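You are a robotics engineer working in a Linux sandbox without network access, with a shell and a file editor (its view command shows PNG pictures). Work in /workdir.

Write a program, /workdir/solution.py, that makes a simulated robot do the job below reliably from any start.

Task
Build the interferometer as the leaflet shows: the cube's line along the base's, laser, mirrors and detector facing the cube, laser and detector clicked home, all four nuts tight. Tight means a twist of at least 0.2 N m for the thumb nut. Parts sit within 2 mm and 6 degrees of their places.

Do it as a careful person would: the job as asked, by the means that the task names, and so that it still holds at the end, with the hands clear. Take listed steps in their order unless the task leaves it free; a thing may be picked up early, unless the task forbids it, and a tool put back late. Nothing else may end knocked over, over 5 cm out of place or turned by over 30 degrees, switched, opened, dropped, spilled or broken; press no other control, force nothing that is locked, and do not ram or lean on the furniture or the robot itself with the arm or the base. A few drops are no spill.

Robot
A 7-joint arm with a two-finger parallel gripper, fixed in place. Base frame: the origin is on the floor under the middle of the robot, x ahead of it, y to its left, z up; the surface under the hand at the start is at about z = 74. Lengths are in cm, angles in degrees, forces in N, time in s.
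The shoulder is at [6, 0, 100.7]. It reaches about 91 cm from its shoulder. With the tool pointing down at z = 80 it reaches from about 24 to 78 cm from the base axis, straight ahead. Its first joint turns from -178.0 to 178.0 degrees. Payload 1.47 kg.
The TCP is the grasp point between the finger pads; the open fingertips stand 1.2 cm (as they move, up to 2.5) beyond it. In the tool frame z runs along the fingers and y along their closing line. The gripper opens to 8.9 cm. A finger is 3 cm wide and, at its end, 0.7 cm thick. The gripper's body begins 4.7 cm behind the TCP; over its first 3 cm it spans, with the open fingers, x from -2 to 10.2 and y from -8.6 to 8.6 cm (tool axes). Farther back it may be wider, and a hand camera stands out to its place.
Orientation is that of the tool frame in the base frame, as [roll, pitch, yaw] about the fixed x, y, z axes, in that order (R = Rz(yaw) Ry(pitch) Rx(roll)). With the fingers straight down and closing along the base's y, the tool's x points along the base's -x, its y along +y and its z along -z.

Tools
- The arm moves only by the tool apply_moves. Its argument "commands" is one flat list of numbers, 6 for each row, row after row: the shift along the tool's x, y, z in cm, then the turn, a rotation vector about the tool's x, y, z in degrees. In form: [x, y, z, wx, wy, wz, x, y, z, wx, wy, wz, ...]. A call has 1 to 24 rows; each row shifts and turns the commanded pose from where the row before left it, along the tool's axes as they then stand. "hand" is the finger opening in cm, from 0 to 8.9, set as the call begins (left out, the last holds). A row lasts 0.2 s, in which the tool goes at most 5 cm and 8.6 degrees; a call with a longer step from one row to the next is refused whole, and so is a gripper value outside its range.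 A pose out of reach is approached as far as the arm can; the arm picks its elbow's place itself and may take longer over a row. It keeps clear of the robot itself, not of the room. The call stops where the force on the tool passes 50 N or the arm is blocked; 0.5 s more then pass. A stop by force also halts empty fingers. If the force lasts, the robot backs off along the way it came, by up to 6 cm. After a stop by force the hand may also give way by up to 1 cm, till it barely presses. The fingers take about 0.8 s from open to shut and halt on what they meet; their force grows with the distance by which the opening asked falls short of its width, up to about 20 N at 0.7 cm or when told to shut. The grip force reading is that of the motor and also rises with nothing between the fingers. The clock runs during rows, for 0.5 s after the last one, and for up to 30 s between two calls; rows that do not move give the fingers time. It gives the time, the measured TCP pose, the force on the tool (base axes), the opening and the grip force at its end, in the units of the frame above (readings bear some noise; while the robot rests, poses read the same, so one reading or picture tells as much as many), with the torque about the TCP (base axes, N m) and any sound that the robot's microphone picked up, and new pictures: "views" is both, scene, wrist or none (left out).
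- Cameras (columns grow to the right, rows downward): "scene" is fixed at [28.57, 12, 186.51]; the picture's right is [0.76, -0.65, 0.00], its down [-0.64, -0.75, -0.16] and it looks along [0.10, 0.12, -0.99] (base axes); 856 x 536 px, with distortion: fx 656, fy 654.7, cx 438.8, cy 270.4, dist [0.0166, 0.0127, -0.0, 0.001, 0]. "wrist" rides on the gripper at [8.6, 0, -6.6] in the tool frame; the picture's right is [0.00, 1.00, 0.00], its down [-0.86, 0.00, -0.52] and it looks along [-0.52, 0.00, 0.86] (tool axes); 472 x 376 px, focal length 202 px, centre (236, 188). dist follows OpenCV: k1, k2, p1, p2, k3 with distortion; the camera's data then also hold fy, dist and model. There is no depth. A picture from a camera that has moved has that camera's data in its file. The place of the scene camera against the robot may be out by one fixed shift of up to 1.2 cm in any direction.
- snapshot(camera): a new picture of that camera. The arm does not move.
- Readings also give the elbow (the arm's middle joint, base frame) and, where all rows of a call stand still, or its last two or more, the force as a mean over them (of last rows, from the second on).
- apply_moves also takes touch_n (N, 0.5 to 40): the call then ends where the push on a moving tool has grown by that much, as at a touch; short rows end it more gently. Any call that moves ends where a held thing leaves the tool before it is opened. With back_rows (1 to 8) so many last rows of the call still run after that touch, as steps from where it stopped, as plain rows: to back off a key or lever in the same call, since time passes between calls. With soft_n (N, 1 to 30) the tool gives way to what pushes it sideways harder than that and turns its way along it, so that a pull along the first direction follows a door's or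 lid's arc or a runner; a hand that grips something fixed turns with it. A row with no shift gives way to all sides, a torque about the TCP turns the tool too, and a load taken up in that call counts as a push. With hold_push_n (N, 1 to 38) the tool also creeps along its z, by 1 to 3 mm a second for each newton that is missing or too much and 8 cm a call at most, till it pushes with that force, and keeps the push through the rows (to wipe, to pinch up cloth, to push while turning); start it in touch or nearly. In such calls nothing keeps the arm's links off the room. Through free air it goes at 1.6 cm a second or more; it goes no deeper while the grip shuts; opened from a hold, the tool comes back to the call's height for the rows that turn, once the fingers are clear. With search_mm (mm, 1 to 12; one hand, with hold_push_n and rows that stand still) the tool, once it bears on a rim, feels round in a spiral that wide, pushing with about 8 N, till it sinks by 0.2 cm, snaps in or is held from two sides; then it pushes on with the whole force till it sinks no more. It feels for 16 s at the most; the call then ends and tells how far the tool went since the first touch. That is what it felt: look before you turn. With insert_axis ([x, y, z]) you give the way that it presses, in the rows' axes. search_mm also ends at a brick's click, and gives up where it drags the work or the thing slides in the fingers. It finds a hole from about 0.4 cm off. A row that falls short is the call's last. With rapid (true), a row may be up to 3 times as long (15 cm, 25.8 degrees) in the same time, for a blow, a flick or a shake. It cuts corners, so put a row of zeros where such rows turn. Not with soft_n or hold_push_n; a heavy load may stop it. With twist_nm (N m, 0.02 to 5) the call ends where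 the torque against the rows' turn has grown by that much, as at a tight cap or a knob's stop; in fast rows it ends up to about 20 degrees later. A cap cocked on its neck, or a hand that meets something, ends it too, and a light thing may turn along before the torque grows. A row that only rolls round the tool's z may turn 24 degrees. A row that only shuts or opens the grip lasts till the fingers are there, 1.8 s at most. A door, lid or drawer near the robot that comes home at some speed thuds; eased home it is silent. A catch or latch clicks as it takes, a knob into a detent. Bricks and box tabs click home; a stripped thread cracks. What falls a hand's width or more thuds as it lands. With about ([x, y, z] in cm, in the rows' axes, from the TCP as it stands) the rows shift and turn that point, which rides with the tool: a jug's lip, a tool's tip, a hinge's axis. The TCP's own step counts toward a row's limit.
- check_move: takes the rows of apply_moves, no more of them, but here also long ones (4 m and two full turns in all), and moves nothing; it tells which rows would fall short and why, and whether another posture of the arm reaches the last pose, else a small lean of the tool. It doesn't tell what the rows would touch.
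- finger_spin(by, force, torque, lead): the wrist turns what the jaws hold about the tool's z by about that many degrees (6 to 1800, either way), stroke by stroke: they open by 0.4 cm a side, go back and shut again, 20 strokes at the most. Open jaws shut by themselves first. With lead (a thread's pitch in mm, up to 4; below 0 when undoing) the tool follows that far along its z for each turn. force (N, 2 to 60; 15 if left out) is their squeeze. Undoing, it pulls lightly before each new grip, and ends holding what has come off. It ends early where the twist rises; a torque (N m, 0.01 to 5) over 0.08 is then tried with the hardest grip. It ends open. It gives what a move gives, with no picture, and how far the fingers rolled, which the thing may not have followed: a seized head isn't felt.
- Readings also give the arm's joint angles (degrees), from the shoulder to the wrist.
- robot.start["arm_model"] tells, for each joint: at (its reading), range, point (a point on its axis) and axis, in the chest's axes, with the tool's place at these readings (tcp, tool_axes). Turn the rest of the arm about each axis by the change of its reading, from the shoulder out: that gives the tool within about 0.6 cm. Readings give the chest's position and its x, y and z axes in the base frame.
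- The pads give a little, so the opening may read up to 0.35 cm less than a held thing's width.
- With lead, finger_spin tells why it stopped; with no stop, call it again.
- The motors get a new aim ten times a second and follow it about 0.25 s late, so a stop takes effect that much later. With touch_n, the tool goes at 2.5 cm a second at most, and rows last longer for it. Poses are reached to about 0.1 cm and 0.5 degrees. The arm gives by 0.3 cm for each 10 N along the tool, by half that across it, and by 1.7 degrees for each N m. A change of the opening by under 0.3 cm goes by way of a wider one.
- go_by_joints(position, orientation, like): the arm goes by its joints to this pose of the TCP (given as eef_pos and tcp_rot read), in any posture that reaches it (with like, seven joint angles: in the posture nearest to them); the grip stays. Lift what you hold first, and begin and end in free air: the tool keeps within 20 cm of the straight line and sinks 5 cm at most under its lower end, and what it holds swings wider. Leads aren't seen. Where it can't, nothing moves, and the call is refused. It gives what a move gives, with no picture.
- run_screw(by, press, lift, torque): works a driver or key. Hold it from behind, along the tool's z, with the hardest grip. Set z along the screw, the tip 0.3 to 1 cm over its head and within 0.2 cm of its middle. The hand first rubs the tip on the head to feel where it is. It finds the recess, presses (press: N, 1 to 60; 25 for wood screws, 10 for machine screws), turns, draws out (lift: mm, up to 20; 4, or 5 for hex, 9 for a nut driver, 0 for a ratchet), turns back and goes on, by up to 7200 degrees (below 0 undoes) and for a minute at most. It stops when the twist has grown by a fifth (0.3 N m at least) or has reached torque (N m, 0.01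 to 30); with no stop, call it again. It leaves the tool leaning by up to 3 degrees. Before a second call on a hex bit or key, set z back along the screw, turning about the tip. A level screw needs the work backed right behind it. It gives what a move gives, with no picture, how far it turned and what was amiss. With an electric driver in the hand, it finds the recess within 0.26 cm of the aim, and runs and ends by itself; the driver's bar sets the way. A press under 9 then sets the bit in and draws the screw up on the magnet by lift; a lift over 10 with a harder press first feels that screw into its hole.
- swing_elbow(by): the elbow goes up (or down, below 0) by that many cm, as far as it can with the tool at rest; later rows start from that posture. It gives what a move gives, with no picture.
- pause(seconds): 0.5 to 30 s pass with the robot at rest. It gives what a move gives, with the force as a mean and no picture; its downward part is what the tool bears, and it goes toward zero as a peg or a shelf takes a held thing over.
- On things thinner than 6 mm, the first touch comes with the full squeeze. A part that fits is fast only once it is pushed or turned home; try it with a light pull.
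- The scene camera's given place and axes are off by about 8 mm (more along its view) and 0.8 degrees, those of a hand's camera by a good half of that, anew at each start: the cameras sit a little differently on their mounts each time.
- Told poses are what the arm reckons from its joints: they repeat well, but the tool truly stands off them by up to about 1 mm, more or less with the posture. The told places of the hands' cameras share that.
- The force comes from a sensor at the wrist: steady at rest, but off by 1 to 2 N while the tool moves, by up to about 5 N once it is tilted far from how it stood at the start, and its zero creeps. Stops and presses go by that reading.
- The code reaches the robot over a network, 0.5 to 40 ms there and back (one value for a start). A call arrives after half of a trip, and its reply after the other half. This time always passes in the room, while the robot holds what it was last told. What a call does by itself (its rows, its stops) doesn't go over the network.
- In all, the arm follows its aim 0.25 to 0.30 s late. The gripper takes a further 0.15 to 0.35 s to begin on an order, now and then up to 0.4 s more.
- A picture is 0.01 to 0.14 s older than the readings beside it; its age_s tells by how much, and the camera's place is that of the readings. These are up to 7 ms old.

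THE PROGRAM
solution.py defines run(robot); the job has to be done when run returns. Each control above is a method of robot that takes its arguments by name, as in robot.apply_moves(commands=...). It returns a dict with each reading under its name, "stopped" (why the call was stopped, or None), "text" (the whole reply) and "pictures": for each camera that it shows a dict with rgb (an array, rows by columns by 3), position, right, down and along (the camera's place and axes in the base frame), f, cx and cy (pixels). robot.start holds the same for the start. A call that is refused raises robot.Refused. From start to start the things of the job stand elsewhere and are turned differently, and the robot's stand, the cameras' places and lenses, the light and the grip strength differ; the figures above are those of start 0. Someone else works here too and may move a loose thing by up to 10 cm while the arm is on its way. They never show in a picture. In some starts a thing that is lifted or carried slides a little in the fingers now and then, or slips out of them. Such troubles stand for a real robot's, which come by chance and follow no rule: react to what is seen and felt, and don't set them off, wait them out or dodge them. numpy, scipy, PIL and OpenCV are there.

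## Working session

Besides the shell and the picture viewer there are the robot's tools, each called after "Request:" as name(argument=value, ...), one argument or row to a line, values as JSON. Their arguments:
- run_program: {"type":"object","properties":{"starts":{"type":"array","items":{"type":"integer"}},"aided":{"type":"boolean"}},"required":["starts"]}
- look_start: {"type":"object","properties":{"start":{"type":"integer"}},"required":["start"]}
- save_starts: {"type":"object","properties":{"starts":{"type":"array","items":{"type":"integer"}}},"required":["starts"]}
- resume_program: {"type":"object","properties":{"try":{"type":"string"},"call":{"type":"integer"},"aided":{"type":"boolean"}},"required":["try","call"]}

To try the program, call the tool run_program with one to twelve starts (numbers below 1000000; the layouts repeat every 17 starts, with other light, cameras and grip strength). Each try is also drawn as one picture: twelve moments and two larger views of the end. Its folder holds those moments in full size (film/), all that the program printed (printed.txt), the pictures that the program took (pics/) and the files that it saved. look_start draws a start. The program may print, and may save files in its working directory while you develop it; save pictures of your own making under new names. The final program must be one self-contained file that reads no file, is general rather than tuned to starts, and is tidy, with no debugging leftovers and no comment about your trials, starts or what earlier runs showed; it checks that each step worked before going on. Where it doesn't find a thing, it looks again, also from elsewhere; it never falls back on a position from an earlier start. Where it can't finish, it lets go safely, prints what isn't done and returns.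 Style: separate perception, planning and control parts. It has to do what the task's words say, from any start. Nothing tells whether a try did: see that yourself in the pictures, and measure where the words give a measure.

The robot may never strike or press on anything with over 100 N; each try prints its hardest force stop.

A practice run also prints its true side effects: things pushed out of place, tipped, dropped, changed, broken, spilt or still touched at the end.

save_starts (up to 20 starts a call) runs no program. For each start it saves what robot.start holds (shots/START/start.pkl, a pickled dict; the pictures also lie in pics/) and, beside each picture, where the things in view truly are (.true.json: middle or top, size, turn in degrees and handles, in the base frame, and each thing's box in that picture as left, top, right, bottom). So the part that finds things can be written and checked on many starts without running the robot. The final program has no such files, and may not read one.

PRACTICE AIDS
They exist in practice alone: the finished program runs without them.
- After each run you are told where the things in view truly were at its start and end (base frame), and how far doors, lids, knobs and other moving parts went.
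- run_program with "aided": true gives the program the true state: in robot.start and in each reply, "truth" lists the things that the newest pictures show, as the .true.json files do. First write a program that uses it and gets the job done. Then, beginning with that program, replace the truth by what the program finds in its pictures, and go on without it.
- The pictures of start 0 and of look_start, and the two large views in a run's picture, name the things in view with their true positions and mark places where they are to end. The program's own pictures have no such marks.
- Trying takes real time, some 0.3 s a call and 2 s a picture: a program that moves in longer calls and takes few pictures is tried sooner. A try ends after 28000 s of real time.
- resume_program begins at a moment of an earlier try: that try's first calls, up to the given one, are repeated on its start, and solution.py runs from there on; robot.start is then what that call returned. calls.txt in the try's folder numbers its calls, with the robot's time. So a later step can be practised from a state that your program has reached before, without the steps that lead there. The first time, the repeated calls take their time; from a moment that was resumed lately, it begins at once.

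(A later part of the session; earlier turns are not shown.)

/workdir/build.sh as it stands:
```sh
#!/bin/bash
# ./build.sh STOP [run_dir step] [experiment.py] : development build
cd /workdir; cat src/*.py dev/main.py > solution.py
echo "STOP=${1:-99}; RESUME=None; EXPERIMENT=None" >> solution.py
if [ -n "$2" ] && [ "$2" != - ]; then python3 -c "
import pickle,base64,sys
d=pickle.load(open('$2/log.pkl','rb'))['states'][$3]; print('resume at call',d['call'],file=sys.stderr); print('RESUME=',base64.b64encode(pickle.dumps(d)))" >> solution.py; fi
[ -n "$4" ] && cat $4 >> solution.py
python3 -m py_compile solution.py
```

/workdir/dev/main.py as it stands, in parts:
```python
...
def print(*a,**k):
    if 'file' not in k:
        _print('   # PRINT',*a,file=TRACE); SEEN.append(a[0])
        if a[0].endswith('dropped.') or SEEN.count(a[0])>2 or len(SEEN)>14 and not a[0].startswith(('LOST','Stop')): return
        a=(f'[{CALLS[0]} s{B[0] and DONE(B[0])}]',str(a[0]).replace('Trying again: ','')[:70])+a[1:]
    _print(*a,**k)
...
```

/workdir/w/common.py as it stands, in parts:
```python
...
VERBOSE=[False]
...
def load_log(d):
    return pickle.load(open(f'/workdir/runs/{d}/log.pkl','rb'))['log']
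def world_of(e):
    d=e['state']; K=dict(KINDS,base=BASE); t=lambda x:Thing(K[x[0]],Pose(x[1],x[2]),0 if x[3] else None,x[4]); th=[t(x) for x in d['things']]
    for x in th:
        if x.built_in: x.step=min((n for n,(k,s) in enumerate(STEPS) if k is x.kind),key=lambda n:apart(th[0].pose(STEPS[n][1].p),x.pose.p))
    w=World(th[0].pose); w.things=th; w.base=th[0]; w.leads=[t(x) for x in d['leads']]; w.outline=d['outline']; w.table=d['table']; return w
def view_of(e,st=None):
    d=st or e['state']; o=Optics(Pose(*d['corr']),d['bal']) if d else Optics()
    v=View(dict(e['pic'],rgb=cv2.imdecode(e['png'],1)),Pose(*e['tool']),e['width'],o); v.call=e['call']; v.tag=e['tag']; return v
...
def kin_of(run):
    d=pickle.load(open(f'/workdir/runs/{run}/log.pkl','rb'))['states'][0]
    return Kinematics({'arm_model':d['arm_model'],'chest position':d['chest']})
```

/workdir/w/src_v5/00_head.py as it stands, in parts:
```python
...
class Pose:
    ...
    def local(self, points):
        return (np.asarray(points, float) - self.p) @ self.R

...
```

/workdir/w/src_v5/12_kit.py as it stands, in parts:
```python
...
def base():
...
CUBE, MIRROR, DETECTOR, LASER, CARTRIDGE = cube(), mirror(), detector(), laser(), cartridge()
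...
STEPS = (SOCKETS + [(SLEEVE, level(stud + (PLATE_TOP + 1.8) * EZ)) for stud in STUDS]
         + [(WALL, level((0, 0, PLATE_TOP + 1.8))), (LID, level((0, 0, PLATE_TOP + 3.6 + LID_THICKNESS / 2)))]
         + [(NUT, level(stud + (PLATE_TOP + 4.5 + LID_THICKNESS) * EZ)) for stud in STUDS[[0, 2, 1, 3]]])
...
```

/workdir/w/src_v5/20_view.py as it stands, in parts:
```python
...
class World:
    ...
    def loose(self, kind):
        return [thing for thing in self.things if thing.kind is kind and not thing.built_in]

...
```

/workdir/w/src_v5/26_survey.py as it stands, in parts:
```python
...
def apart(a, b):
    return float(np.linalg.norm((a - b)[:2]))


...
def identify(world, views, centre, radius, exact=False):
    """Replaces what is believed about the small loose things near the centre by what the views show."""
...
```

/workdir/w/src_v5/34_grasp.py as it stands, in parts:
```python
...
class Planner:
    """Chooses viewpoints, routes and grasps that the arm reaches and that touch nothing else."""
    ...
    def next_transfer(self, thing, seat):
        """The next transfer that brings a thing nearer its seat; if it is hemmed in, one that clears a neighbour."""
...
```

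```bash
cd /workdir && cat src/34_grasp.py w/common.py w/a1.py
```

```text
@dataclass
class Grasp:
    """The tool's pose in the thing's frame, the width between the pads, and the opening to come with."""
    tool: Pose
    width: float
    opening: float
    merit: float

    @property
    def hand(self):
        """All that the hand sweeps as it closes."""
        return hand_boxes(round(self.opening, 2), round(self.width, 2))

    @property
    def ajar(self):
        """The same, stopping just short of the thing."""
        return hand_boxes(round(self.opening, 2), round(self.width + 0.2, 2))


def closing_axes(handle):
    """The nearly level lines along which the fingers can close on a solid, with its width along each."""
    axes = handle.pose.R.T
    if not handle.round:
        lines = list(zip(axes, 2 * handle.half))
    elif abs(axes[2, 2]) > 0.7:
        lines = [(spoke, 2 * handle.half[0]) for spoke in turn(axes[2], np.arange(0, 180, 15)) @ axes[0]]
    else:
        lines = [(unit(np.cross(axes[2], EZ)), 2 * handle.half[0]), (axes[2], 2 * handle.half[2])]
    return [(sense * axis, width) for axis, width in lines for sense in (1, -1) if abs(axis[2]) < 0.6 and width < 6]


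def grasps(thing, leans):
    """All sensible grasps of a thing as it lies, with the tool at these leans from upright; the best first."""
    pad = np.array([(x, 0, -z) for x in midpoints(2.8, 0.14) for z in np.arange(0.12, 3.4, 0.14)])
    found = []
    for handle in [thing.solids[k] for k in thing.kind.handles]:
        for closing, width in closing_axes(handle):
            down = unit(closing * closing[2] - EZ)
            side = np.cross(closing, down)
            local = np.abs(down @ handle.pose.R)
            depth = local[2] * handle.half[2] + (math.hypot(*local[:2]) * handle.half[0] if handle.round
                                                 else local[:2] @ handle.half[:2])
            on_face = thing.kind.half[0] < 0.9 and thing.kind.period and abs(closing @ thing.pose.R[:, 0]) > 0.9
            standing = thing.pose.tilt < 30
            least, most = -0.25 if standing and thing.kind is NUT else 0, 2 * depth - (0.4 if standing else 0.24)
            lifts = [lift for lift in (-0.2, 0.02, 0.17, 0.3, 0.42, 0.55, 0.85, 1.15, 1.45, 1.8, 2.2) if least < lift < most]
            for lean in leans:
                R = turn(closing, -lean) @ np.c_[side, closing, down]
                sine = math.sin(math.radians(lean))
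                ways = np.array(list(itertools.product(lifts, np.arange(-5, 6) * 0.4 if lean else np.arange(-2, 3) * 0.5)))
                tips = handle.pose.p + np.outer(depth - ways[:, 0] - 1.5 * abs(sine), down) + np.outer(ways[:, 1], side)
                touched = tips[:, None] + pad @ R.T
                inside = handle.distance(touched) < 0
                if handle.round and abs(closing @ handle.pose.R[:, 2]) < 0.5:
                    inside &= np.linalg.norm(handle.pose.local(touched)[..., :2], axis=-1) < 0.45
                for tip, (lift, _), points, mask in zip(tips, ways, touched, inside):
                    if mask.sum() >= 15:
                        off_centre = abs((points[mask].mean(0) - handle.pose.p) @ side)
                        bite = 2 * depth - lift - 1.5 * abs(sine)
                        merit = (2 * math.sqrt(min(mask.sum() * 0.02, 3.0) / 3.0) - off_centre * (2.5 if handle.round else 1.2)
                                 - (0.2 if lean else 0.7) * abs((tip - handle.pose.p) @ side) - 0.4 * abs(bite - thing.kind.bite)
                                 - abs(lean) / 40 - 0.9 * on_face - 1.5 * abs(closing[2]))
                        tool = thing.pose.inv() @ Pose(tip - R[:, 2] * finger_reach(width), R)
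                        found += [Grasp(tool, width, width + 1.0, merit), Grasp(tool, width, width + 0.5, merit - 0.6)]
    return sorted(found, key=lambda grasp: -grasp.merit)


def twins(kind, pose):
    """The poses in which a kind looks the same as in this one, the same way up."""
    return [pose @ level((0, 0, 0), yaw) for yaw in np.arange(0, 360, kind.period or 15)]


def nearest_twin(kind, pose, like):
    return min(twins(kind, pose), key=lambda twin: twin.gap(like)[1])


@dataclass
class Transfer:
    """One pick and place: into the thing's seat if final, else onto a free spot of the bench."""
    thing: Thing
    grasp: Grasp
    origin: Pose
    goal: Pose
    final: bool = False
    seen: Pose = None           # where the camera saw the thing, in the tool's frame, once the fingers had closed

    def slip(self, change):
        """Notes that the thing has moved in the fingers; the change is in the tool's frame."""
        self.grasp, self.seen = replace(self.grasp, tool=self.grasp.tool @ change.inv()), change @ self.seen

    @property
    def in_place(self):
        """Whether the thing is one that fastens, and already stands on the way into its seat."""
        return (self.final and self.thing.kind in (NUT, LASER, DETECTOR) and apart(self.origin.p, self.goal.p) < 0.35
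                and self.origin.gap(self.goal)[1] < 8 and (self.thing.kind is NUT or self.origin.p[2] < self.goal.p[2] + 0.35))


class Planner:
    """Chooses viewpoints, routes and grasps that the arm reaches and that touch nothing else."""

    APPROACH, LIFT = 4.0, 2.5
    UPRIGHT_LEANS = (0, -12, 12, -24, 24, -34)
    TIPPING_LEANS = (-55, -62, -69, 30, 36)

    def __init__(self, kinematics, world):
        self.kinematics, self.world = kinematics, world
        self.mishaps = []           # poses of the tool at which something went wrong

    def distrust(self, tool):
        return sum(distance < 1.5 and angle < 10 for distance, angle in map(tool.gap, self.mishaps))

    def posture(self, tool, around, roll_room=6.0):
        """Joint angles for the tool's pose that keep the wrist and the forearm off the things, or None."""
        q = self.kinematics.posture(tool, roll_room)
        return q if q is not None and around.clearance(self.links(q)) > 0.5 else None

    def links(self, q):
        tool, joints, _ = self.kinematics.forward(q)
        return Boxes([Solid(Pose(joints[4] + share * (joints[3] - joints[4]), tool.R), np.full(3, 4.8))
                      for share in (0, 0.25, 0.5, 0.75)])

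    def room(self, grasp, pose, around):
        """Gaps between each obstacle and the hand, as it comes to hold a thing at the pose."""
        tool = pose @ grasp.tool
        gaps = around.gaps(grasp.hand, tool)
        if gaps.min() > 0.1:
            for way in (-tool.R[:, 2] * self.APPROACH / 2, -tool.R[:, 2] * self.APPROACH, EZ * self.APPROACH):
                gaps = np.minimum(gaps, around.gaps(grasp.hand, tool.shifted(way)))
        return gaps

    def approach(self, thing):
        """From how far the fingers come at a thing; less on the base, whose far side is hard to reach."""
        return self.APPROACH * (0.6 if self.world.on_base(thing.pose.p) else 1)

    def reaches(self, tool, around, back, rise):
        return (all(self.posture(tool.shifted(way), around) is not None for way in (0, -tool.R[:, 2] * back, EZ * rise))
                and self.above(tool.shifted(-tool.R[:, 2] * back), 13, None, around)[0] is not None)

    def choose_goal(self, grasp, goals, around, rise=3.0):
        """The first of the goals at which this grasp can let go."""
        for goal in goals:
            if self.room(grasp, goal, around).min() > 0.15 and self.reaches(goal @ grasp.tool, around, self.APPROACH / 2, rise):
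                return goal
        return None

    def best_transfer(self, thing, leans, goals_for, around=None, rise=3.0, any_will_do=False):
        """The best grasp that also suits one of its goals; goals_for(grasp) lists those."""
        around, bench = around or obstacles(self.world, thing), Boxes([bench_solid(self.world)])
        beside = around.top > min(solid.corners[:, 2].min() for solid in thing.solids) + 0.25
        own = Boxes(thing.solids)
        best, best_score, reached, failures = None, -np.inf, {}, {}
        for grasp in grasps(thing, leans):
            if grasp.merit + 1.5 <= best_score or (best and any_will_do):
                break
            tool, way = thing.pose @ grasp.tool, (*grasp.tool.R.round(2).ravel(), *(grasp.tool.p / 8).round())
            if not reached.get(way, True) or failures.get(way, 0) > 300:
                continue
            gaps = self.room(grasp, thing.pose, around)
            score = grasp.merit + 3 * gaps[beside].min(initial=0.5) - self.distrust(tool)
            if gaps.min() <= 0.1 or score <= best_score or own.clearance(grasp.ajar, tool) <= 0.03:
                continue
            if way not in reached:
                reached[way] = self.reaches(tool, around, self.approach(thing), self.LIFT)
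            goals = goals_for(grasp) if reached[way] else []
            if goals and bench.clearance(grasp.hand, goals[0] @ grasp.tool) <= 0.15:
                continue
            goal = self.choose_goal(grasp, goals, around, rise)
            if not goal:
                failures[way] = failures.get(way, 0) + (len(goals) or np.inf)
                continue
            fall = goal.p[2] - self.world.table - thing.kind.rest_height(goal.R)
            score -= self.distrust(goal @ grasp.tool) + (0 if self.world.on_base(goal.p) else fall)
            if score > best_score:
                best, best_score = Transfer(thing, grasp, thing.pose, goal), score
        return best

    def easiest_first(self, grasp, goals):
        """The goals in the order of how little they roll the wrist and how little the tool leans inward."""
        def strain(goal):
            tool = goal @ grasp.tool
            outward = unit((tool.p - self.kinematics.shoulder) * (1, 1, 0))
            return 3 * self.distrust(tool) - (tool.R[:, 0] + tool.R[:, 2] / 2) @ outward
        return sorted(goals, key=strain)

    def free_spots(self, thing, radius, count=6):
        """Open places of the bench within easy reach, the best first."""
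        world = self.world
        spots = bench_grid(world, 1.5).reshape(-1, 3)
        free = np.min([world.inset(spots) - 1] + [np.linalg.norm(spots - p, axis=1) - 10 for p in world.taken], axis=0)
        for other in world.things:
            for solid in other.solids[:4] if other is not thing else ():
                free = np.minimum(free, solid.distance(spots + 0.3 * EZ) - 4 * (other.kind is LEAFLET))
            if other.kind is WALL and other is not thing:
                free[np.all(np.abs(other.pose.local(spots)[:, :2]) < (9.6, 7.9), axis=1)] = 0
        reach = np.linalg.norm((spots - self.kinematics.shoulder)[:, :2], axis=1)
        cost = (0.03 * np.linalg.norm(spots - thing.pose.p, axis=1) - 0.5 * np.minimum(free - radius, 8)
                + 0.2 * np.maximum(np.abs(reach - 48) - 10, 0) + 1000 * (free < radius + 1.5))
        chosen = []
        while len(chosen) < count and cost.min() < 500:
            chosen.append(spots[cost.argmin()])
            cost[np.linalg.norm(spots - chosen[-1], axis=1) < 6] = 1000
        return chosen

    def bench_poses(self, thing, R):
        """Poses with the side up that R has up, at each free spot in turn, in steps of yaw."""
        radius = 12.5 if thing.kind is WALL else 15 if thing.kind is LID else 2
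        return [[Pose(spot + thing.kind.rest_height(R) * EZ, spin @ R) for spin in turn(EZ, np.arange(0, 360, 20))]
                for spot in self.free_spots(thing, radius)]

    def tipping(self, thing, **options):
        """A transfer that tips a lying or upside-down thing by a quarter turn towards standing."""
        kind, bench, known = thing.kind, Boxes([bench_solid(self.world)]), {}

        def goals_for(grasp):
            tool = thing.pose @ grasp.tool
            axis = tool.R[:, 1] * -np.sign(np.cross(-EZ, tool.R[:, 2]) @ tool.R[:, 1])
            R = settle(kind, Pose(R=turn(axis, 90) @ thing.pose.R)).R
            if kind.uprightness(R) < kind.uprightness(thing.pose.R) + 0.4:
                return []
            key = R.round(1).tobytes()
            if key not in known:
                known[key] = self.bench_poses(thing, R)
            goals = [goal for poses in known[key] for goal in self.easiest_first(grasp, poses)[:6]]
            if goals and (kind is NUT or kind.rest_height(R) < 0.7):    # the fingers meet the bench before so flat a thing
                fall = max(0.25 - bench.clearance(grasp.hand, goals[0] @ grasp.tool), 0)
                return [goal.raised(fall) for goal in goals] if fall < 1.6 else []
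            return goals

        return self.best_transfer(thing, self.TIPPING_LEANS, goals_for, **options)

    def shifting(self, thing, places):
        """A transfer that puts a thing, as it lies, in one of the places."""
        return self.best_transfer(thing, self.UPRIGHT_LEANS + (34, -45), lambda grasp: [
            goal for poses in places for goal in self.easiest_first(grasp, poses)[:6]])

    def parking(self, transfer):
        """Where to set the held thing down again as it lay; its old place if no other will do."""
        thing, grasp = transfer.thing, transfer.grasp
        places = self.bench_poses(thing, settle(thing.kind, transfer.origin).R)
        goals = [goal for poses in places for goal in self.easiest_first(grasp, poses)[:6]]
        return self.choose_goal(grasp, goals, obstacles(self.world, thing)) or transfer.origin

    def seating(self, thing, seat, **options):
        """A transfer of a standing thing into its seat."""
        goals = twins(thing.kind, self.world.base.pose @ seat)
        if apart(thing.pose.p, goals[0].p) < 0.35:
            goals = [goal for goal in goals if goal.gap(thing.pose)[1] < 8] or goals

        def goals_for(grasp):
            on_axis = np.linalg.norm(grasp.tool.p[:2]) < 0.02 and grasp.tool.tilt > 179
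            return self.easiest_first(grasp, goals) if on_axis or thing.kind is not NUT else []

        transfer = self.best_transfer(thing, (0,) if thing.kind is NUT else self.UPRIGHT_LEANS, goals_for,
                                      rise=HOVER_HEIGHTS[thing.kind], **options)
        return transfer and replace(transfer, final=True)

    def advancing(self, thing, seat, **options):
        """A transfer that seats a standing thing, or tips up one that lies."""
        if thing.pose.tilt < 8:
            return self.seating(thing, seat, **options)
        return self.tipping(thing, **options) if thing.pose.tilt > 40 else None

    def handy_places(self, thing, seat):
        """Poses on the bench from which a thing could be taken further."""
        around, origin, places = obstacles(self.world, thing), thing.pose, []
        for poses in self.bench_poses(thing, settle(thing.kind, origin).R):
            places.append([])
            for pose in poses[::2]:
                thing.pose = pose
                if self.advancing(thing, seat, around=around, any_will_do=True):
                    places[-1].append(pose)
            if sum(map(len, places)) >= 10:
                break
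        thing.pose = origin
        return places

    def next_transfer(self, thing, seat):
        """The next transfer that brings a thing nearer its seat; if it is hemmed in, one that clears a neighbour."""
        transfer = self.advancing(thing, seat) or self.shifting(thing, self.handy_places(thing, seat))
        if transfer:
            return transfer
        loose = [other for other in self.world.things if other is not thing and other.kind in (*SMALL_KINDS, WALL, LID)
                 and (not other.built_in or other.kind is WALL and thing.kind in SMALL_KINDS and thing.kind is not NUT)]
        gap = {other: min(solid.distance(point) for solid in other.solids
                          for point in (thing.pose.p, self.world.base.pose(seat.p))) for other in loose}
        for other in sorted((other for other in loose if gap[other] < 6), key=gap.get):
            transfer = self.shifting(other, self.bench_poses(other, settle(other.kind, other.pose).R))
            if transfer:
                return transfer
        self.world.bumps = []
        raise Trouble(f"no way to take hold of the {thing.kind.name}")

    def blanketed(self, without=None):
        """The obstacles, under a blanket that covers small things wherever they may be."""
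        return obstacles(self.world, without, BLANKET)

    def viewpoints(self, point, count, distance=5.5, first=0):
        """Tool poses round a point from which the camera sees it well, as different as can be."""
        around, hand = self.blanketed(), hand_boxes(WIDE_OPEN)
        screens = [solid for thing in self.world.things for solid in thing.solids
                   if thing.kind is not LID and solid.distance(point) > 0.6]
        azimuth, options = self.kinematics.azimuth(point), []
        for heading in range(-150, 151, 25):
            for extra, lean in sorted(itertools.product((0, 1, 2.5, 5, 9), (0, 12, 25, 38)), key=lambda x: x[0] + x[1] / 6):
                R = turn(turn(EZ, azimuth) @ EY, -lean) @ hand_down(azimuth + heading)
                tool = Pose(point - R[:, 2] * (distance + extra), R)
                if around.clearance(hand, tool) > 1.0 and self.posture(tool, around) is not None:
                    eye = tool(CAMERA_SEAT)
                    hidden = np.mean([any(solid.entry(eye, unit(point + z * EZ - eye)[None])[0] < np.linalg.norm(point - eye)
                                          for solid in screens) for z in (-0.7, 0, 0.7)])
                    options.append((tool, unit(eye - point), heading, extra / 20 + 1.2 * hidden + self.distrust(tool)))
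                    break
        chosen = []
        while options and len(chosen) < count:
            chosen.append(min(options, key=lambda option: option[3] + (
                -min(np.linalg.norm(option[1] - other[1]) for other in chosen) if chosen else abs(option[2] - first) / 300)))
            options = [option for option in options if option is not chosen[-1]]
        if not chosen:
            raise Trouble("no place to look from")
        return [option[0] for option in sorted(chosen, key=lambda option: option[2])]

    def above(self, tool, height, q, around):
        """The pose raised to a height over the bench (slantwise if that is out of reach), with its joint angles."""
        rise = max(self.world.table + height - tool.p[2], 0)
        if q is not None and rise and self.kinematics.stretched(q):
            q = np.r_[q[:3], 45, q[4:]]
        for slant in (0, 0.35, 0.8):
            pose = tool.shifted(rise * (EZ + slant * self.kinematics.handier(tool.p)))
            joints = self.posture(pose, around) if q is None else self.kinematics.descend(pose, q)
            if joints is not None and (not self.kinematics.stretched(joints) or rise == 0 or slant == 0.8):
                return pose, joints
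        return None, None

    def route(self, start, q, goal, leaving, moving, without=None):
        """A clear way: the pose to rise to, the joint angles to swing through, and the pose to sink from.

        moving are the hand and its load on the way, leaving all that they sweep as the fingers are set for it.
        """
        around, covered = obstacles(self.world, without), self.blanketed(without)
        for height in (0, 8, 10, 12, 14, 17, 21, 26, 32):
            (risen, first), (sunk, last) = self.above(start, height, q, around), self.above(goal, height, None, around)
            if risen and sunk and covered.clearance(leaving, risen) > 0.5:
                path = np.linspace(first, last, 2 + int(np.abs(last - first).max() / 3))
                if all(covered.clearance(moving, self.kinematics.forward(joints)[0]) > 0.9
                       and around.clearance(self.links(joints)) > 0.4 for joints in path):
                    return risen, path, sunk
        raise Trouble("no clear way for the arm")
import pickle,time,sys
sys.path.insert(0,'/workdir/w')
from mont import montage
np.set_printoptions(precision=2,suppress=True,linewidth=170)
def load(s):
    d=pickle.load(open(f'/workdir/data/s{s}.pkl','rb')); o=Optics(Pose(*d['corr'])); V={}
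    for l in d['log']: V.setdefault(l['tag'],[]).append(View(l['pic'],Pose(*l['tool']),l['width'],o))
    return V,Pose(*d['base']),o,d
TRUTH=pickle.load(open('/workdir/data/truth.pkl','rb'))
NAMES={'beam splitter cube':CUBE,'aperture slide':APERTURE,'lens slide':LENS,'mirror mount':MIRROR,'wave plate slide':WAVE_PLATE,'filter slide':FILTER,'drying cartridge':CARTRIDGE,'housing wall':WALL,'clear lid':LID,'corner sleeve':SLEEVE,'laser module':LASER,'detector module':DETECTOR,'thumb nut':NUT}
def truth_pose(e):
    k=NAMES[e['name']]; c=np.array(e['centre'],float)-[0,0,0.05]; y=e['yaw'] or 0
    if k is MIRROR: P=level(c,y+180); P.p+=0.2*P.R[:,0]
    elif k is DETECTOR: P=level(c,y+90); P.p-=0.1*P.R[:,0]
    elif k is LID: P=level(c,y); P.p[2]=e['foot_top_z'][0]+0.2
    else: P=level(c,y)
    return k,P
def mosaic(views,b,x0,x1,y0,y1,z,cell):
    x,y=np.meshgrid(np.arange(x0,x1,cell),np.arange(y1,y0,-cell)); g=b(np.dstack([x,y,np.full(x.shape,z)]))
    tot=np.zeros(x.shape+(3,)); w=np.zeros(x.shape)+1e-12
    for v in views:
        k=v.sample((v.hand_depth>99).astype(np.float32),g)*(np.sum((g-v.camera.p)**2,2)/600)**-8
        tot+=k[...,None]*v.sample(v.tone,g); w+=k
    return np.clip(tot/w[...,None],0,255).astype(np.uint8)
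KINDS={k.name:k for k in (CUBE,MIRROR,DETECTOR,LASER,CARTRIDGE,LENS,APERTURE,FILTER,WAVE_PLATE,SLEEVE,NUT,WALL,LID,BOARD,TRAY,LEAFLET)}
def load_world(s):
    V,b,o,d=load(s); o.balance=white_balance(V['base'],b); W=World(b); W.outline,th=pickle.load(open(f'/workdir/data/big{s}.pkl','rb'))
    W.things+=[Thing(KINDS[n],Pose(p,R)) for n,p,R in th]
    return V,W
def draw(im,v,shape,P,col=(0,255,0),sc=1,off=(0,0)):
    e=shape.edges@P.R.T; pts=e[:,0]+P.p; f=np.einsum('nkj,nj->nk',e[:,2:],unit(v.camera.p-pts))
    ok=np.where(shape.smooth,f[:,0]*f[:,1]<0,f.max(1)>0.05)
    for u,w in (v.project(pts[ok])-off+0.5)*sc-0.5:
        if 0<=u<im.shape[1]-1 and 0<=w<im.shape[0]-1: im[int(w+.5),int(u+.5)]=col
def crop(v,p,r,size=160,things=()):
    c=v.project(p); rad=r*v.f/v.camera.local(p)[2]; sc=size/(2*rad); off=c-rad
    M=np.array([[sc,0,(0.5-off[0])*sc-0.5],[0,sc,(0.5-off[1])*sc-0.5]])
    im=np.clip(cv2.warpAffine(v.tone,M,(size,size),flags=cv2.INTER_CUBIC),0,255).astype(np.uint8)
    for sh,P,col in things: draw(im,v,sh,P,col,sc,off)
    return im
def fit_params(make,x0,inst,slack=None,reaches=(3,2,1.5,1.2,1.2),faint=7):
    """make(x)->Shape; inst=[[pose,[(view,depth)]]]. Gauss-Newton on the edge offsets, poses eliminated."""
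    x=np.array(x0,float)+0.00137; n=len(x)
    for reach in reaches:
        sh=make(x); D=[]
        for k in range(n):
            for eps in (1e-4,-1e-4):
                s2=make(x+eps*np.eye(n)[k])
                if len(s2.edges)==len(sh.edges): D.append((s2.edges[:,0]-sh.edges[:,0])/eps); break
        D=np.array(D); from scipy.spatial import cKDTree; tree=cKDTree(sh.edges[:,0]); H=np.eye(n)*4; g=np.zeros(n); res=[]
        for it in inst:
            if slack is not None: it[0]=fit_edges(sh,it[0],it[1],slack,reaches=(reach,),faint=faint)[0]
            P=it[0]; J=[];O=[];Wt=[]
            for v,dep in it[1]:
                pts,ac,of,st=match_edges(v,sh,P,reach,dep)
                if not len(pts): continue
                idx=tree.query(P.local(pts))[1]; c=v.camera; lo=c.local(pts)
                sl=np.c_[ac,-(ac*lo[:,:2]).sum(1)/lo[:,2]]*v.f/lo[:,2:]@c.R.T
                J.append(np.c_[np.einsum('knj,nj->nk',D[:,idx]@P.R.T,sl),sl,np.cross(pts-P.p,sl)]); O.append(of); Wt.append(np.clip((st/faint-0.5)/1.5,0,1)/(1+(of/(0.4*reach))**2))
            if not J: continue
            J=np.vstack(J);O=np.concatenate(O);Wt=np.concatenate(Wt); A=J.T*Wt@J; bb=J.T*Wt@O; res.append(O[Wt>0.2])
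            if slack is None: H+=A[:n,:n]; g+=bb[:n]
            else:
                Ci=np.linalg.inv(A[n:,n:]+np.diag(1/np.r_[slack[:3],np.radians(slack[3:])]**2)); H+=A[:n,:n]-A[:n,n:]@Ci@A[n:,:n]; g+=bb[:n]-A[:n,n:]@Ci@bb[n:]
        x+=np.linalg.solve(H,g)
    r=np.concatenate(res); print('  x',x.round(3).tolist(),'n',len(r),'mad %.2f'%np.median(abs(r))); return x
def hd(views): return [(v,v.hand_depth) for v in views]
def load_close(s):
    L=pickle.load(open(f'/workdir/runs/005_start{s}/shots.pkl','rb')); o=Optics(); G=[]
    for p in L:
        v=View(p,Pose(p['tcp'],p['R']),p['width'],o)
        if not G or G[-1][0]!=p['tag'] or (len(G[-1][1])==4 and p['tag']!='base'): G.append((p['tag'],[]))
        G[-1][1].append(v)
    V,W=load_world(s); b=calibrate(G[0][1],W.base.pose,o); o.balance=white_balance(G[0][1],b); W.move_base(b)
    return G[1:],W
def truth_world(s):
    V,W=load_world(s); views=V['survey']+V['close']+V['base'][:2]
    try: W.things+=[Thing(KINDS[n],Pose(p,R)) for n,p,R in pickle.load(open(f'data/things{s}.pkl','rb'))]
    except FileNotFoundError:
        S=[Sight(v,W) for v in views]; n=len(W.things)
        for e in TRUTH[s]:
            k,P=truth_pose(e)
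            if k is WALL: continue
            if e['tilt']>3:
                M=examine(k,P.p,best_sights(S,P.p,3),W); P=min(M,key=lambda m:abs(m.pose.tilt-e['tilt'])//15).pose
                P.p[2]=e['foot_top_z'][0]-0.06+k.rest_height(P.R)
            W.things.append(Thing(k,P))
        for nm,p,R in pickle.load(open(f'data/small{s}.pkl','rb')):
            if nm=='nut' and all(np.linalg.norm(t.pose.p-p)>1.5 for t in W.things): W.things.append(Thing(NUT,level([p[0],p[1],W.support(p)+0.7])))
        pickle.dump([(t.kind.name,t.pose.p,t.pose.R) for t in W.things[n:]],open(f'data/things{s}.pkl','wb'))
    return W
VERBOSE=[False]
def debug(*a):
    if VERBOSE[0]: print(*a)
# usage: from w/mk.sh scripts: L=load_log(dir) ; v=view_of(entry)
def load_log(d):
    return pickle.load(open(f'/workdir/runs/{d}/log.pkl','rb'))['log']
def world_of(e):
    d=e['state']; K=dict(KINDS,base=BASE); t=lambda x:Thing(K[x[0]],Pose(x[1],x[2]),0 if x[3] else None,x[4]); th=[t(x) for x in d['things']]
    for x in th:
        if x.built_in: x.step=min((n for n,(k,s) in enumerate(STEPS) if k is x.kind),key=lambda n:apart(th[0].pose(STEPS[n][1].p),x.pose.p))
    w=World(th[0].pose); w.things=th; w.base=th[0]; w.leads=[t(x) for x in d['leads']]; w.outline=d['outline']; w.table=d['table']; return w
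def view_of(e,st=None):
    d=st or e['state']; o=Optics(Pose(*d['corr']),d['bal']) if d else Optics()
    v=View(dict(e['pic'],rgb=cv2.imdecode(e['png'],1)),Pose(*e['tool']),e['width'],o); v.call=e['call']; v.tag=e['tag']; return v
def sheet(ims,cols,path='/workdir/w/m.png'):
    h,w=ims[0].shape[:2]; out=np.zeros((-(-len(ims)//cols)*h,cols*w,3),np.uint8)
    for k,im in enumerate(ims): out[k//cols*h:k//cols*h+h,k%cols*w:k%cols*w+w]=im
    cv2.imwrite(path,out[...,::-1])
def label(im,t):
    im=np.ascontiguousarray(im); cv2.putText(im,str(t),(2,11),cv2.FONT_HERSHEY_SIMPLEX,0.4,(255,255,0),1); return im
def kin_of(run):
    d=pickle.load(open(f'/workdir/runs/{run}/log.pkl','rb'))['states'][0]
    return Kinematics({'arm_model':d['arm_model'],'chest position':d['chest']})
VERBOSE[0]=True
def debug(*a):
    if a[0]=='match' and a[1]==KIND[0]: print('  ',*a)
KIND=[0]
for run,pt,kind,st,c0 in (('021_start138',(39.5,47.2,77.4),CUBE,0,62),('021_start140',(47.1,7.6,75),CUBE,0,62),('021_start147',(49.8,37.4,79.7),CARTRIDGE,7,373),('020_start119',None,NUT,18,1353),('019_start101',None,SLEEVE,0,0))[:4]:
    L=[e for e in load_log(run) if e['call']>c0]; KIND[0]=kind.name
    for tag,r,ex in (('inspect',6.5,True),('search_round',14,False)):
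        E=[e for e in L if e['tag'].endswith(tag)][:3]; W=world_of(E[-1]); V=[view_of(e) for e in E]; p=np.array(pt) if pt else W.base.pose((0,0,6.8)); print(run,tag,[v.call for v in V],'true',W.base.pose.local(p))
        identify(W,V,p,r,ex)
    th=min(W.loose(kind),key=lambda t:apart(t.pose.p,p),default=None)
    if th:
        t0=time.time(); t=Planner(kin_of(run),W).next_transfer(th,STEPS[st][1]); print('  plan',t.thing.kind.name,t.final,round(t.origin.tilt),round(time.time()-t0))
```

```bash
cd /workdir && cat > w/a3.py <<'E'
VERBOSE[0]=True
def debug(*a):
    if a[0]=='match' and a[1]=='cube': print('  ',*a)
run='021_start138'; L=[e for e in load_log(run) if e['call']>62]
E=[e for e in L if e['tag'].endswith('inspect')][:3]; W=world_of(E[-1]); V=[view_of(e) for e in E]; p=np.array((39.5,47.2,77.4))
identify(W,V,p,6.5,True)
th=min(W.loose(CUBE),key=lambda t:apart(t.pose.p,p),default=None); print(th and (W.base.pose.local(th.pose.p),th.pose.tilt))
t0=time.time(); t=Planner(kin_of(run),W).next_transfer(th,STEPS[0][1]); print('  plan',t.thing.kind.name,t.final,round(t.origin.tilt),round(t.goal.tilt),round(time.time()-t0))
E
(timeout 500 w/mk.sh w/a3.py 2>&1 | tail -8); cat w/mk.sh w/t_plan.py w/t_survey.py w/t_seat.py
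```

```text
   match cube [-5.46  4.81  1.59] t23 q0.28 e0.75 w2.73 ['sleeve 1.19', 'cartridge 0.79'] False
(array([-5.46,  4.81,  1.59]), 23.209110814498917)
  plan cube False 23 0 3
#!/bin/bash
export OMP_NUM_THREADS=1 OPENBLAS_NUM_THREADS=1; cd /workdir; cat src/*.py w/common.py $1 > w/t_$$.py; shift; python3 w/t_$$.py "$@"; rm w/t_$$.py
for s in map(int,sys.argv[1:]):
    W=truth_world(s); P=Planner(Kinematics(load(s)[3]['start']),W); out=[]; t0=time.time()
    for n,(kind,seat) in enumerate(STEPS):
        for it in range(4):
            if not W.loose(kind): out.append('NONE '+kind.name); break
            th=min(W.loose(kind),key=lambda t:t.pose.tilt) if it==0 else th; t=time.time()
            try: tr=P.next_transfer(th,seat)
            except Trouble as e: out.append('FAIL '+kind.name+str(W.base.pose.local(th.pose.p).round(0))); W.things.remove(th); break
            tool=tr.thing.pose@tr.grasp.tool; ln=180-tool.tilt; ar=obstacles(W,tr.thing); g=P.room(tr.grasp,tr.thing.pose,ar)[ar.top>tr.thing.pose.p[2]-tr.thing.kind.rest_height(tr.thing.pose.R)+0.25].min()
            if not tr.final or ln>20 or g<0.3 or tr.grasp.merit<0.3 or time.time()-t>5: out.append(f'{tr.thing.kind.name[:4]} {tr.thing.pose.tilt:.0f}>{tr.goal.tilt:.0f} l{ln:.0f} m{tr.grasp.merit:.1f} {time.time()-t:.0f}s')
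            tr.thing.pose=tr.goal
            if tr.final: th.step=n; break
        else: out.append('LOOP '+kind.name)
    print(s,round(time.time()-t0),' | '.join(out),flush=True)
# survey regression: for each truth thing: S=in things, L<rank>=only a lead, MISSING; plus false things
for s in map(int,sys.argv[1:]):
    T=truth_world(s); V,W=load_world(s); t0=time.time()
    W.things=[t for t in T.things if t.kind not in SMALL_KINDS]
    identify(W,V['survey'],W.base.pose.p,np.inf); out=[]
    for t in T.things:
        if t.kind in SMALL_KINDS and not any(apart(o.pose.p,t.pose.p)<1.5 for o in W.loose(t.kind)):
            r=[k for k,o in enumerate(W.ranked(t.kind,W.base.pose.p)) if apart(o.pose.p,t.pose.p)<2]
            out.append(f"{t.kind.name[:4]}:{'L%d'%r[0] if r else 'MISSING'}@{W.support(t.pose.p)-W.table:.1f}")
    S=None
    for t in T.things:
        if t.kind in SMALL_KINDS and W.support(t.pose.p)-W.table>0.7:
            out+=[f'({t.kind.name[:4]} {o.weight:.1f})' for o in W.loose(t.kind) if apart(o.pose.p,t.pose.p)<1.5]
    false=[f'{o.kind.name[:4]}{o.weight:.1f}' for o in W.things if o.kind in SMALL_KINDS and not any(apart(o.pose.p,t.pose.p)<1.5 for t in T.loose(o.kind))]
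    print(s,round(time.time()-t0),' '.join(out),'| false',' '.join(false),flush=True)
# in_seat statistics: seated parts against empty sockets
import itertools
res={}
def debug(*a):
    if a[0]=='seated?': LAST[:]=[float(a[3].split('q')[-1]),max(map(float,a[4]))]
LAST=[]
for run in sys.argv[1:]:
    L=load_log(run)
    for n in range(1,len(L)-1):
        if 'is_seated' in L[n]['tag'] and 'is_seated' not in L[n-1]['tag'] and 'is_seated' in L[n+1]['tag']:
            W=world_of(L[n]); V=[view_of(e) for e in L[n:n+2]]; st=L[n]['state']['done']
            if st>9: continue
            k,s=STEPS[st]; g=W.base.pose@s; th=min(W.loose(k),key=lambda t:apart(t.pose.p,g.p))
            ok=in_seat(th,nearest_twin(k,g,th.pose),V,W); res.setdefault(('in',k.name),[]).append((sum(LAST),ok))
            for s2 in range(st+1,10):
                k,s=STEPS[s2]; g2=W.base.pose@s
                if apart(g.p,g2.p)<6:
                    ok=in_seat(Thing(k,g2),g2,V,W); res.setdefault(('out',k.name),[]).append((sum(LAST),ok))
for k,v in sorted(res.items()): print(k,len(v),'%.2f..%.2f'%(min(v)[0],max(v)[0]),'yes',sum(x[1] for x in v))
```

```bash
cd /workdir && (timeout 560 w/mk.sh w/t_survey.py 0 2 4 6 8 10 12 14 16 > w/o1.txt 2>&1 & timeout 560 w/mk.sh w/t_survey.py 1 3 5 7 9 11 13 15 > w/o2.txt 2>&1; wait); cat w/o1.txt w/o2.txt
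```

```text
0 8 (wave 3.8) (lase 13.2) | false 
2 8 (wave 4.3) | false slee1.1
4 8  | false 
6 7 (filt 3.9) | false 
8 7 wave:L1@0.0 cart:L0@0.0 | false slee8.3 nut2.9
10 7  | false 
12 7 (cube 3.6) (dete 2.7) | false 
14 7 (wave 4.1) | false 
16 7  | false 
1 8 mirr:L1@0.8 | false 
3 8 (cart 1.6) (dete 2.8) | false 
5 8  | false 
7 7 (mirr 1.8) | false 
9 7 (mirr 3.4) | false 
11 6  | false 
13 7 (dete 2.4) | false 
15 7  | false 
```

```bash
cd /workdir && (timeout 570 w/mk.sh w/t_plan.py 0 2 4 6 8 10 12 14 16 > w/o1.txt 2>&1 & timeout 570 w/mk.sh w/t_plan.py 1 3 5 7 9 11 13 15 > w/o2.txt 2>&1; wait); cat w/o1.txt w/o2.txt | cut -c1-260
```

```text
0 28 mirr 79>0 l55 m-1.8 1s | mirr 83>90 l15 m0.2 5s | mirr 90>0 l36 m-0.7 0s | cart 90>90 l0 m1.7 7s | cart 90>0 l30 m-1.3 0s | filt 90>90 l0 m0.4 4s | filt 90>0 l36 m-2.2 0s | nut 0>0 l24 m-0.5 2s
2 12 dete 0>0 l24 m-1.8 1s | nut 0>0 l12 m-0.2 2s
4 18 mirr 90>90 l0 m0.3 6s | mirr 90>0 l30 m-0.8 0s | cart 90>0 l30 m-2.5 1s | wall 0>0 l24 m0.4 1s | nut 0>0 l24 m-0.5 2s | nut 0>0 l0 m0.3 1s
6 18 mirr 79>0 l31 m-2.0 1s | dete 80>90 l37 m-0.5 1s | dete 90>0 l62 m-2.3 0s | cart 90>90 l0 m1.7 7s | cart 90>0 l30 m-1.3 0s | nut 0>0 l0 m0.3 0s
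8 9 filt 90>0 l36 m-2.2 0s
10 9 aper 90>0 l36 m-2.2 0s | nut 0>0 l0 m0.3 0s
12 18 mirr 90>90 l12 m0.3 5s | mirr 90>0 l30 m-1.1 0s | lid 0>0 l34 m0.2 1s | nut 0>0 l12 m0.1 2s | nut 0>0 l12 m0.1 2s
14 15 filt 90>90 l0 m1.2 6s | filt 90>0 l62 m-2.5 0s | nut 0>0 l0 m0.3 0s | nut 0>0 l0 m0.3 0s
16 8 mirr 90>0 l36 m-1.0 0s | lase 75>0 l56 m-0.3 0s
1 9 nut 0>0 l0 m0.8 0s
3 8 
5 26 lens 90>90 l12 m0.8 13s | lens 90>0 l30 m-0.5 0s | wave 90>0 l36 m-2.2 0s | nut 0>0 l12 m0.1 2s | nut 0>0 l12 m0.1 2s | nut 0>0 l0 m0.3 0s
7 10 wall 0>0 l24 m0.4 1s | nut 0>0 l12 m0.1 2s
9 11 lens 90>90 l0 m1.2 3s | lens 90>0 l36 m-2.2 0s
11 20 aper 90>90 l0 m1.2 7s | aper 90>0 l36 m-2.2 0s | lid 0>0 l34 m0.2 1s | nut 0>0 l12 m0.1 2s | nut 0>0 l12 m0.1 2s
13 8 nut 0>0 l0 m0.8 0s
15 10 mirr 81>0 l30 m-1.6 0s | nut 0>0 l12 m-0.2 2s
```

```bash
cd /workdir && ./build.sh 99 && tail -3 solution.py
```

```text
    debug('==== end done',DONE(b),'t',round(b.arm.reply['t']),'real',round(time.time()-T0))
    pickle.dump(dict(log=LOG,states=STATES),open('log.pkl','wb')); TRACE.close()
STOP=99; RESUME=None; EXPERIMENT=None
```

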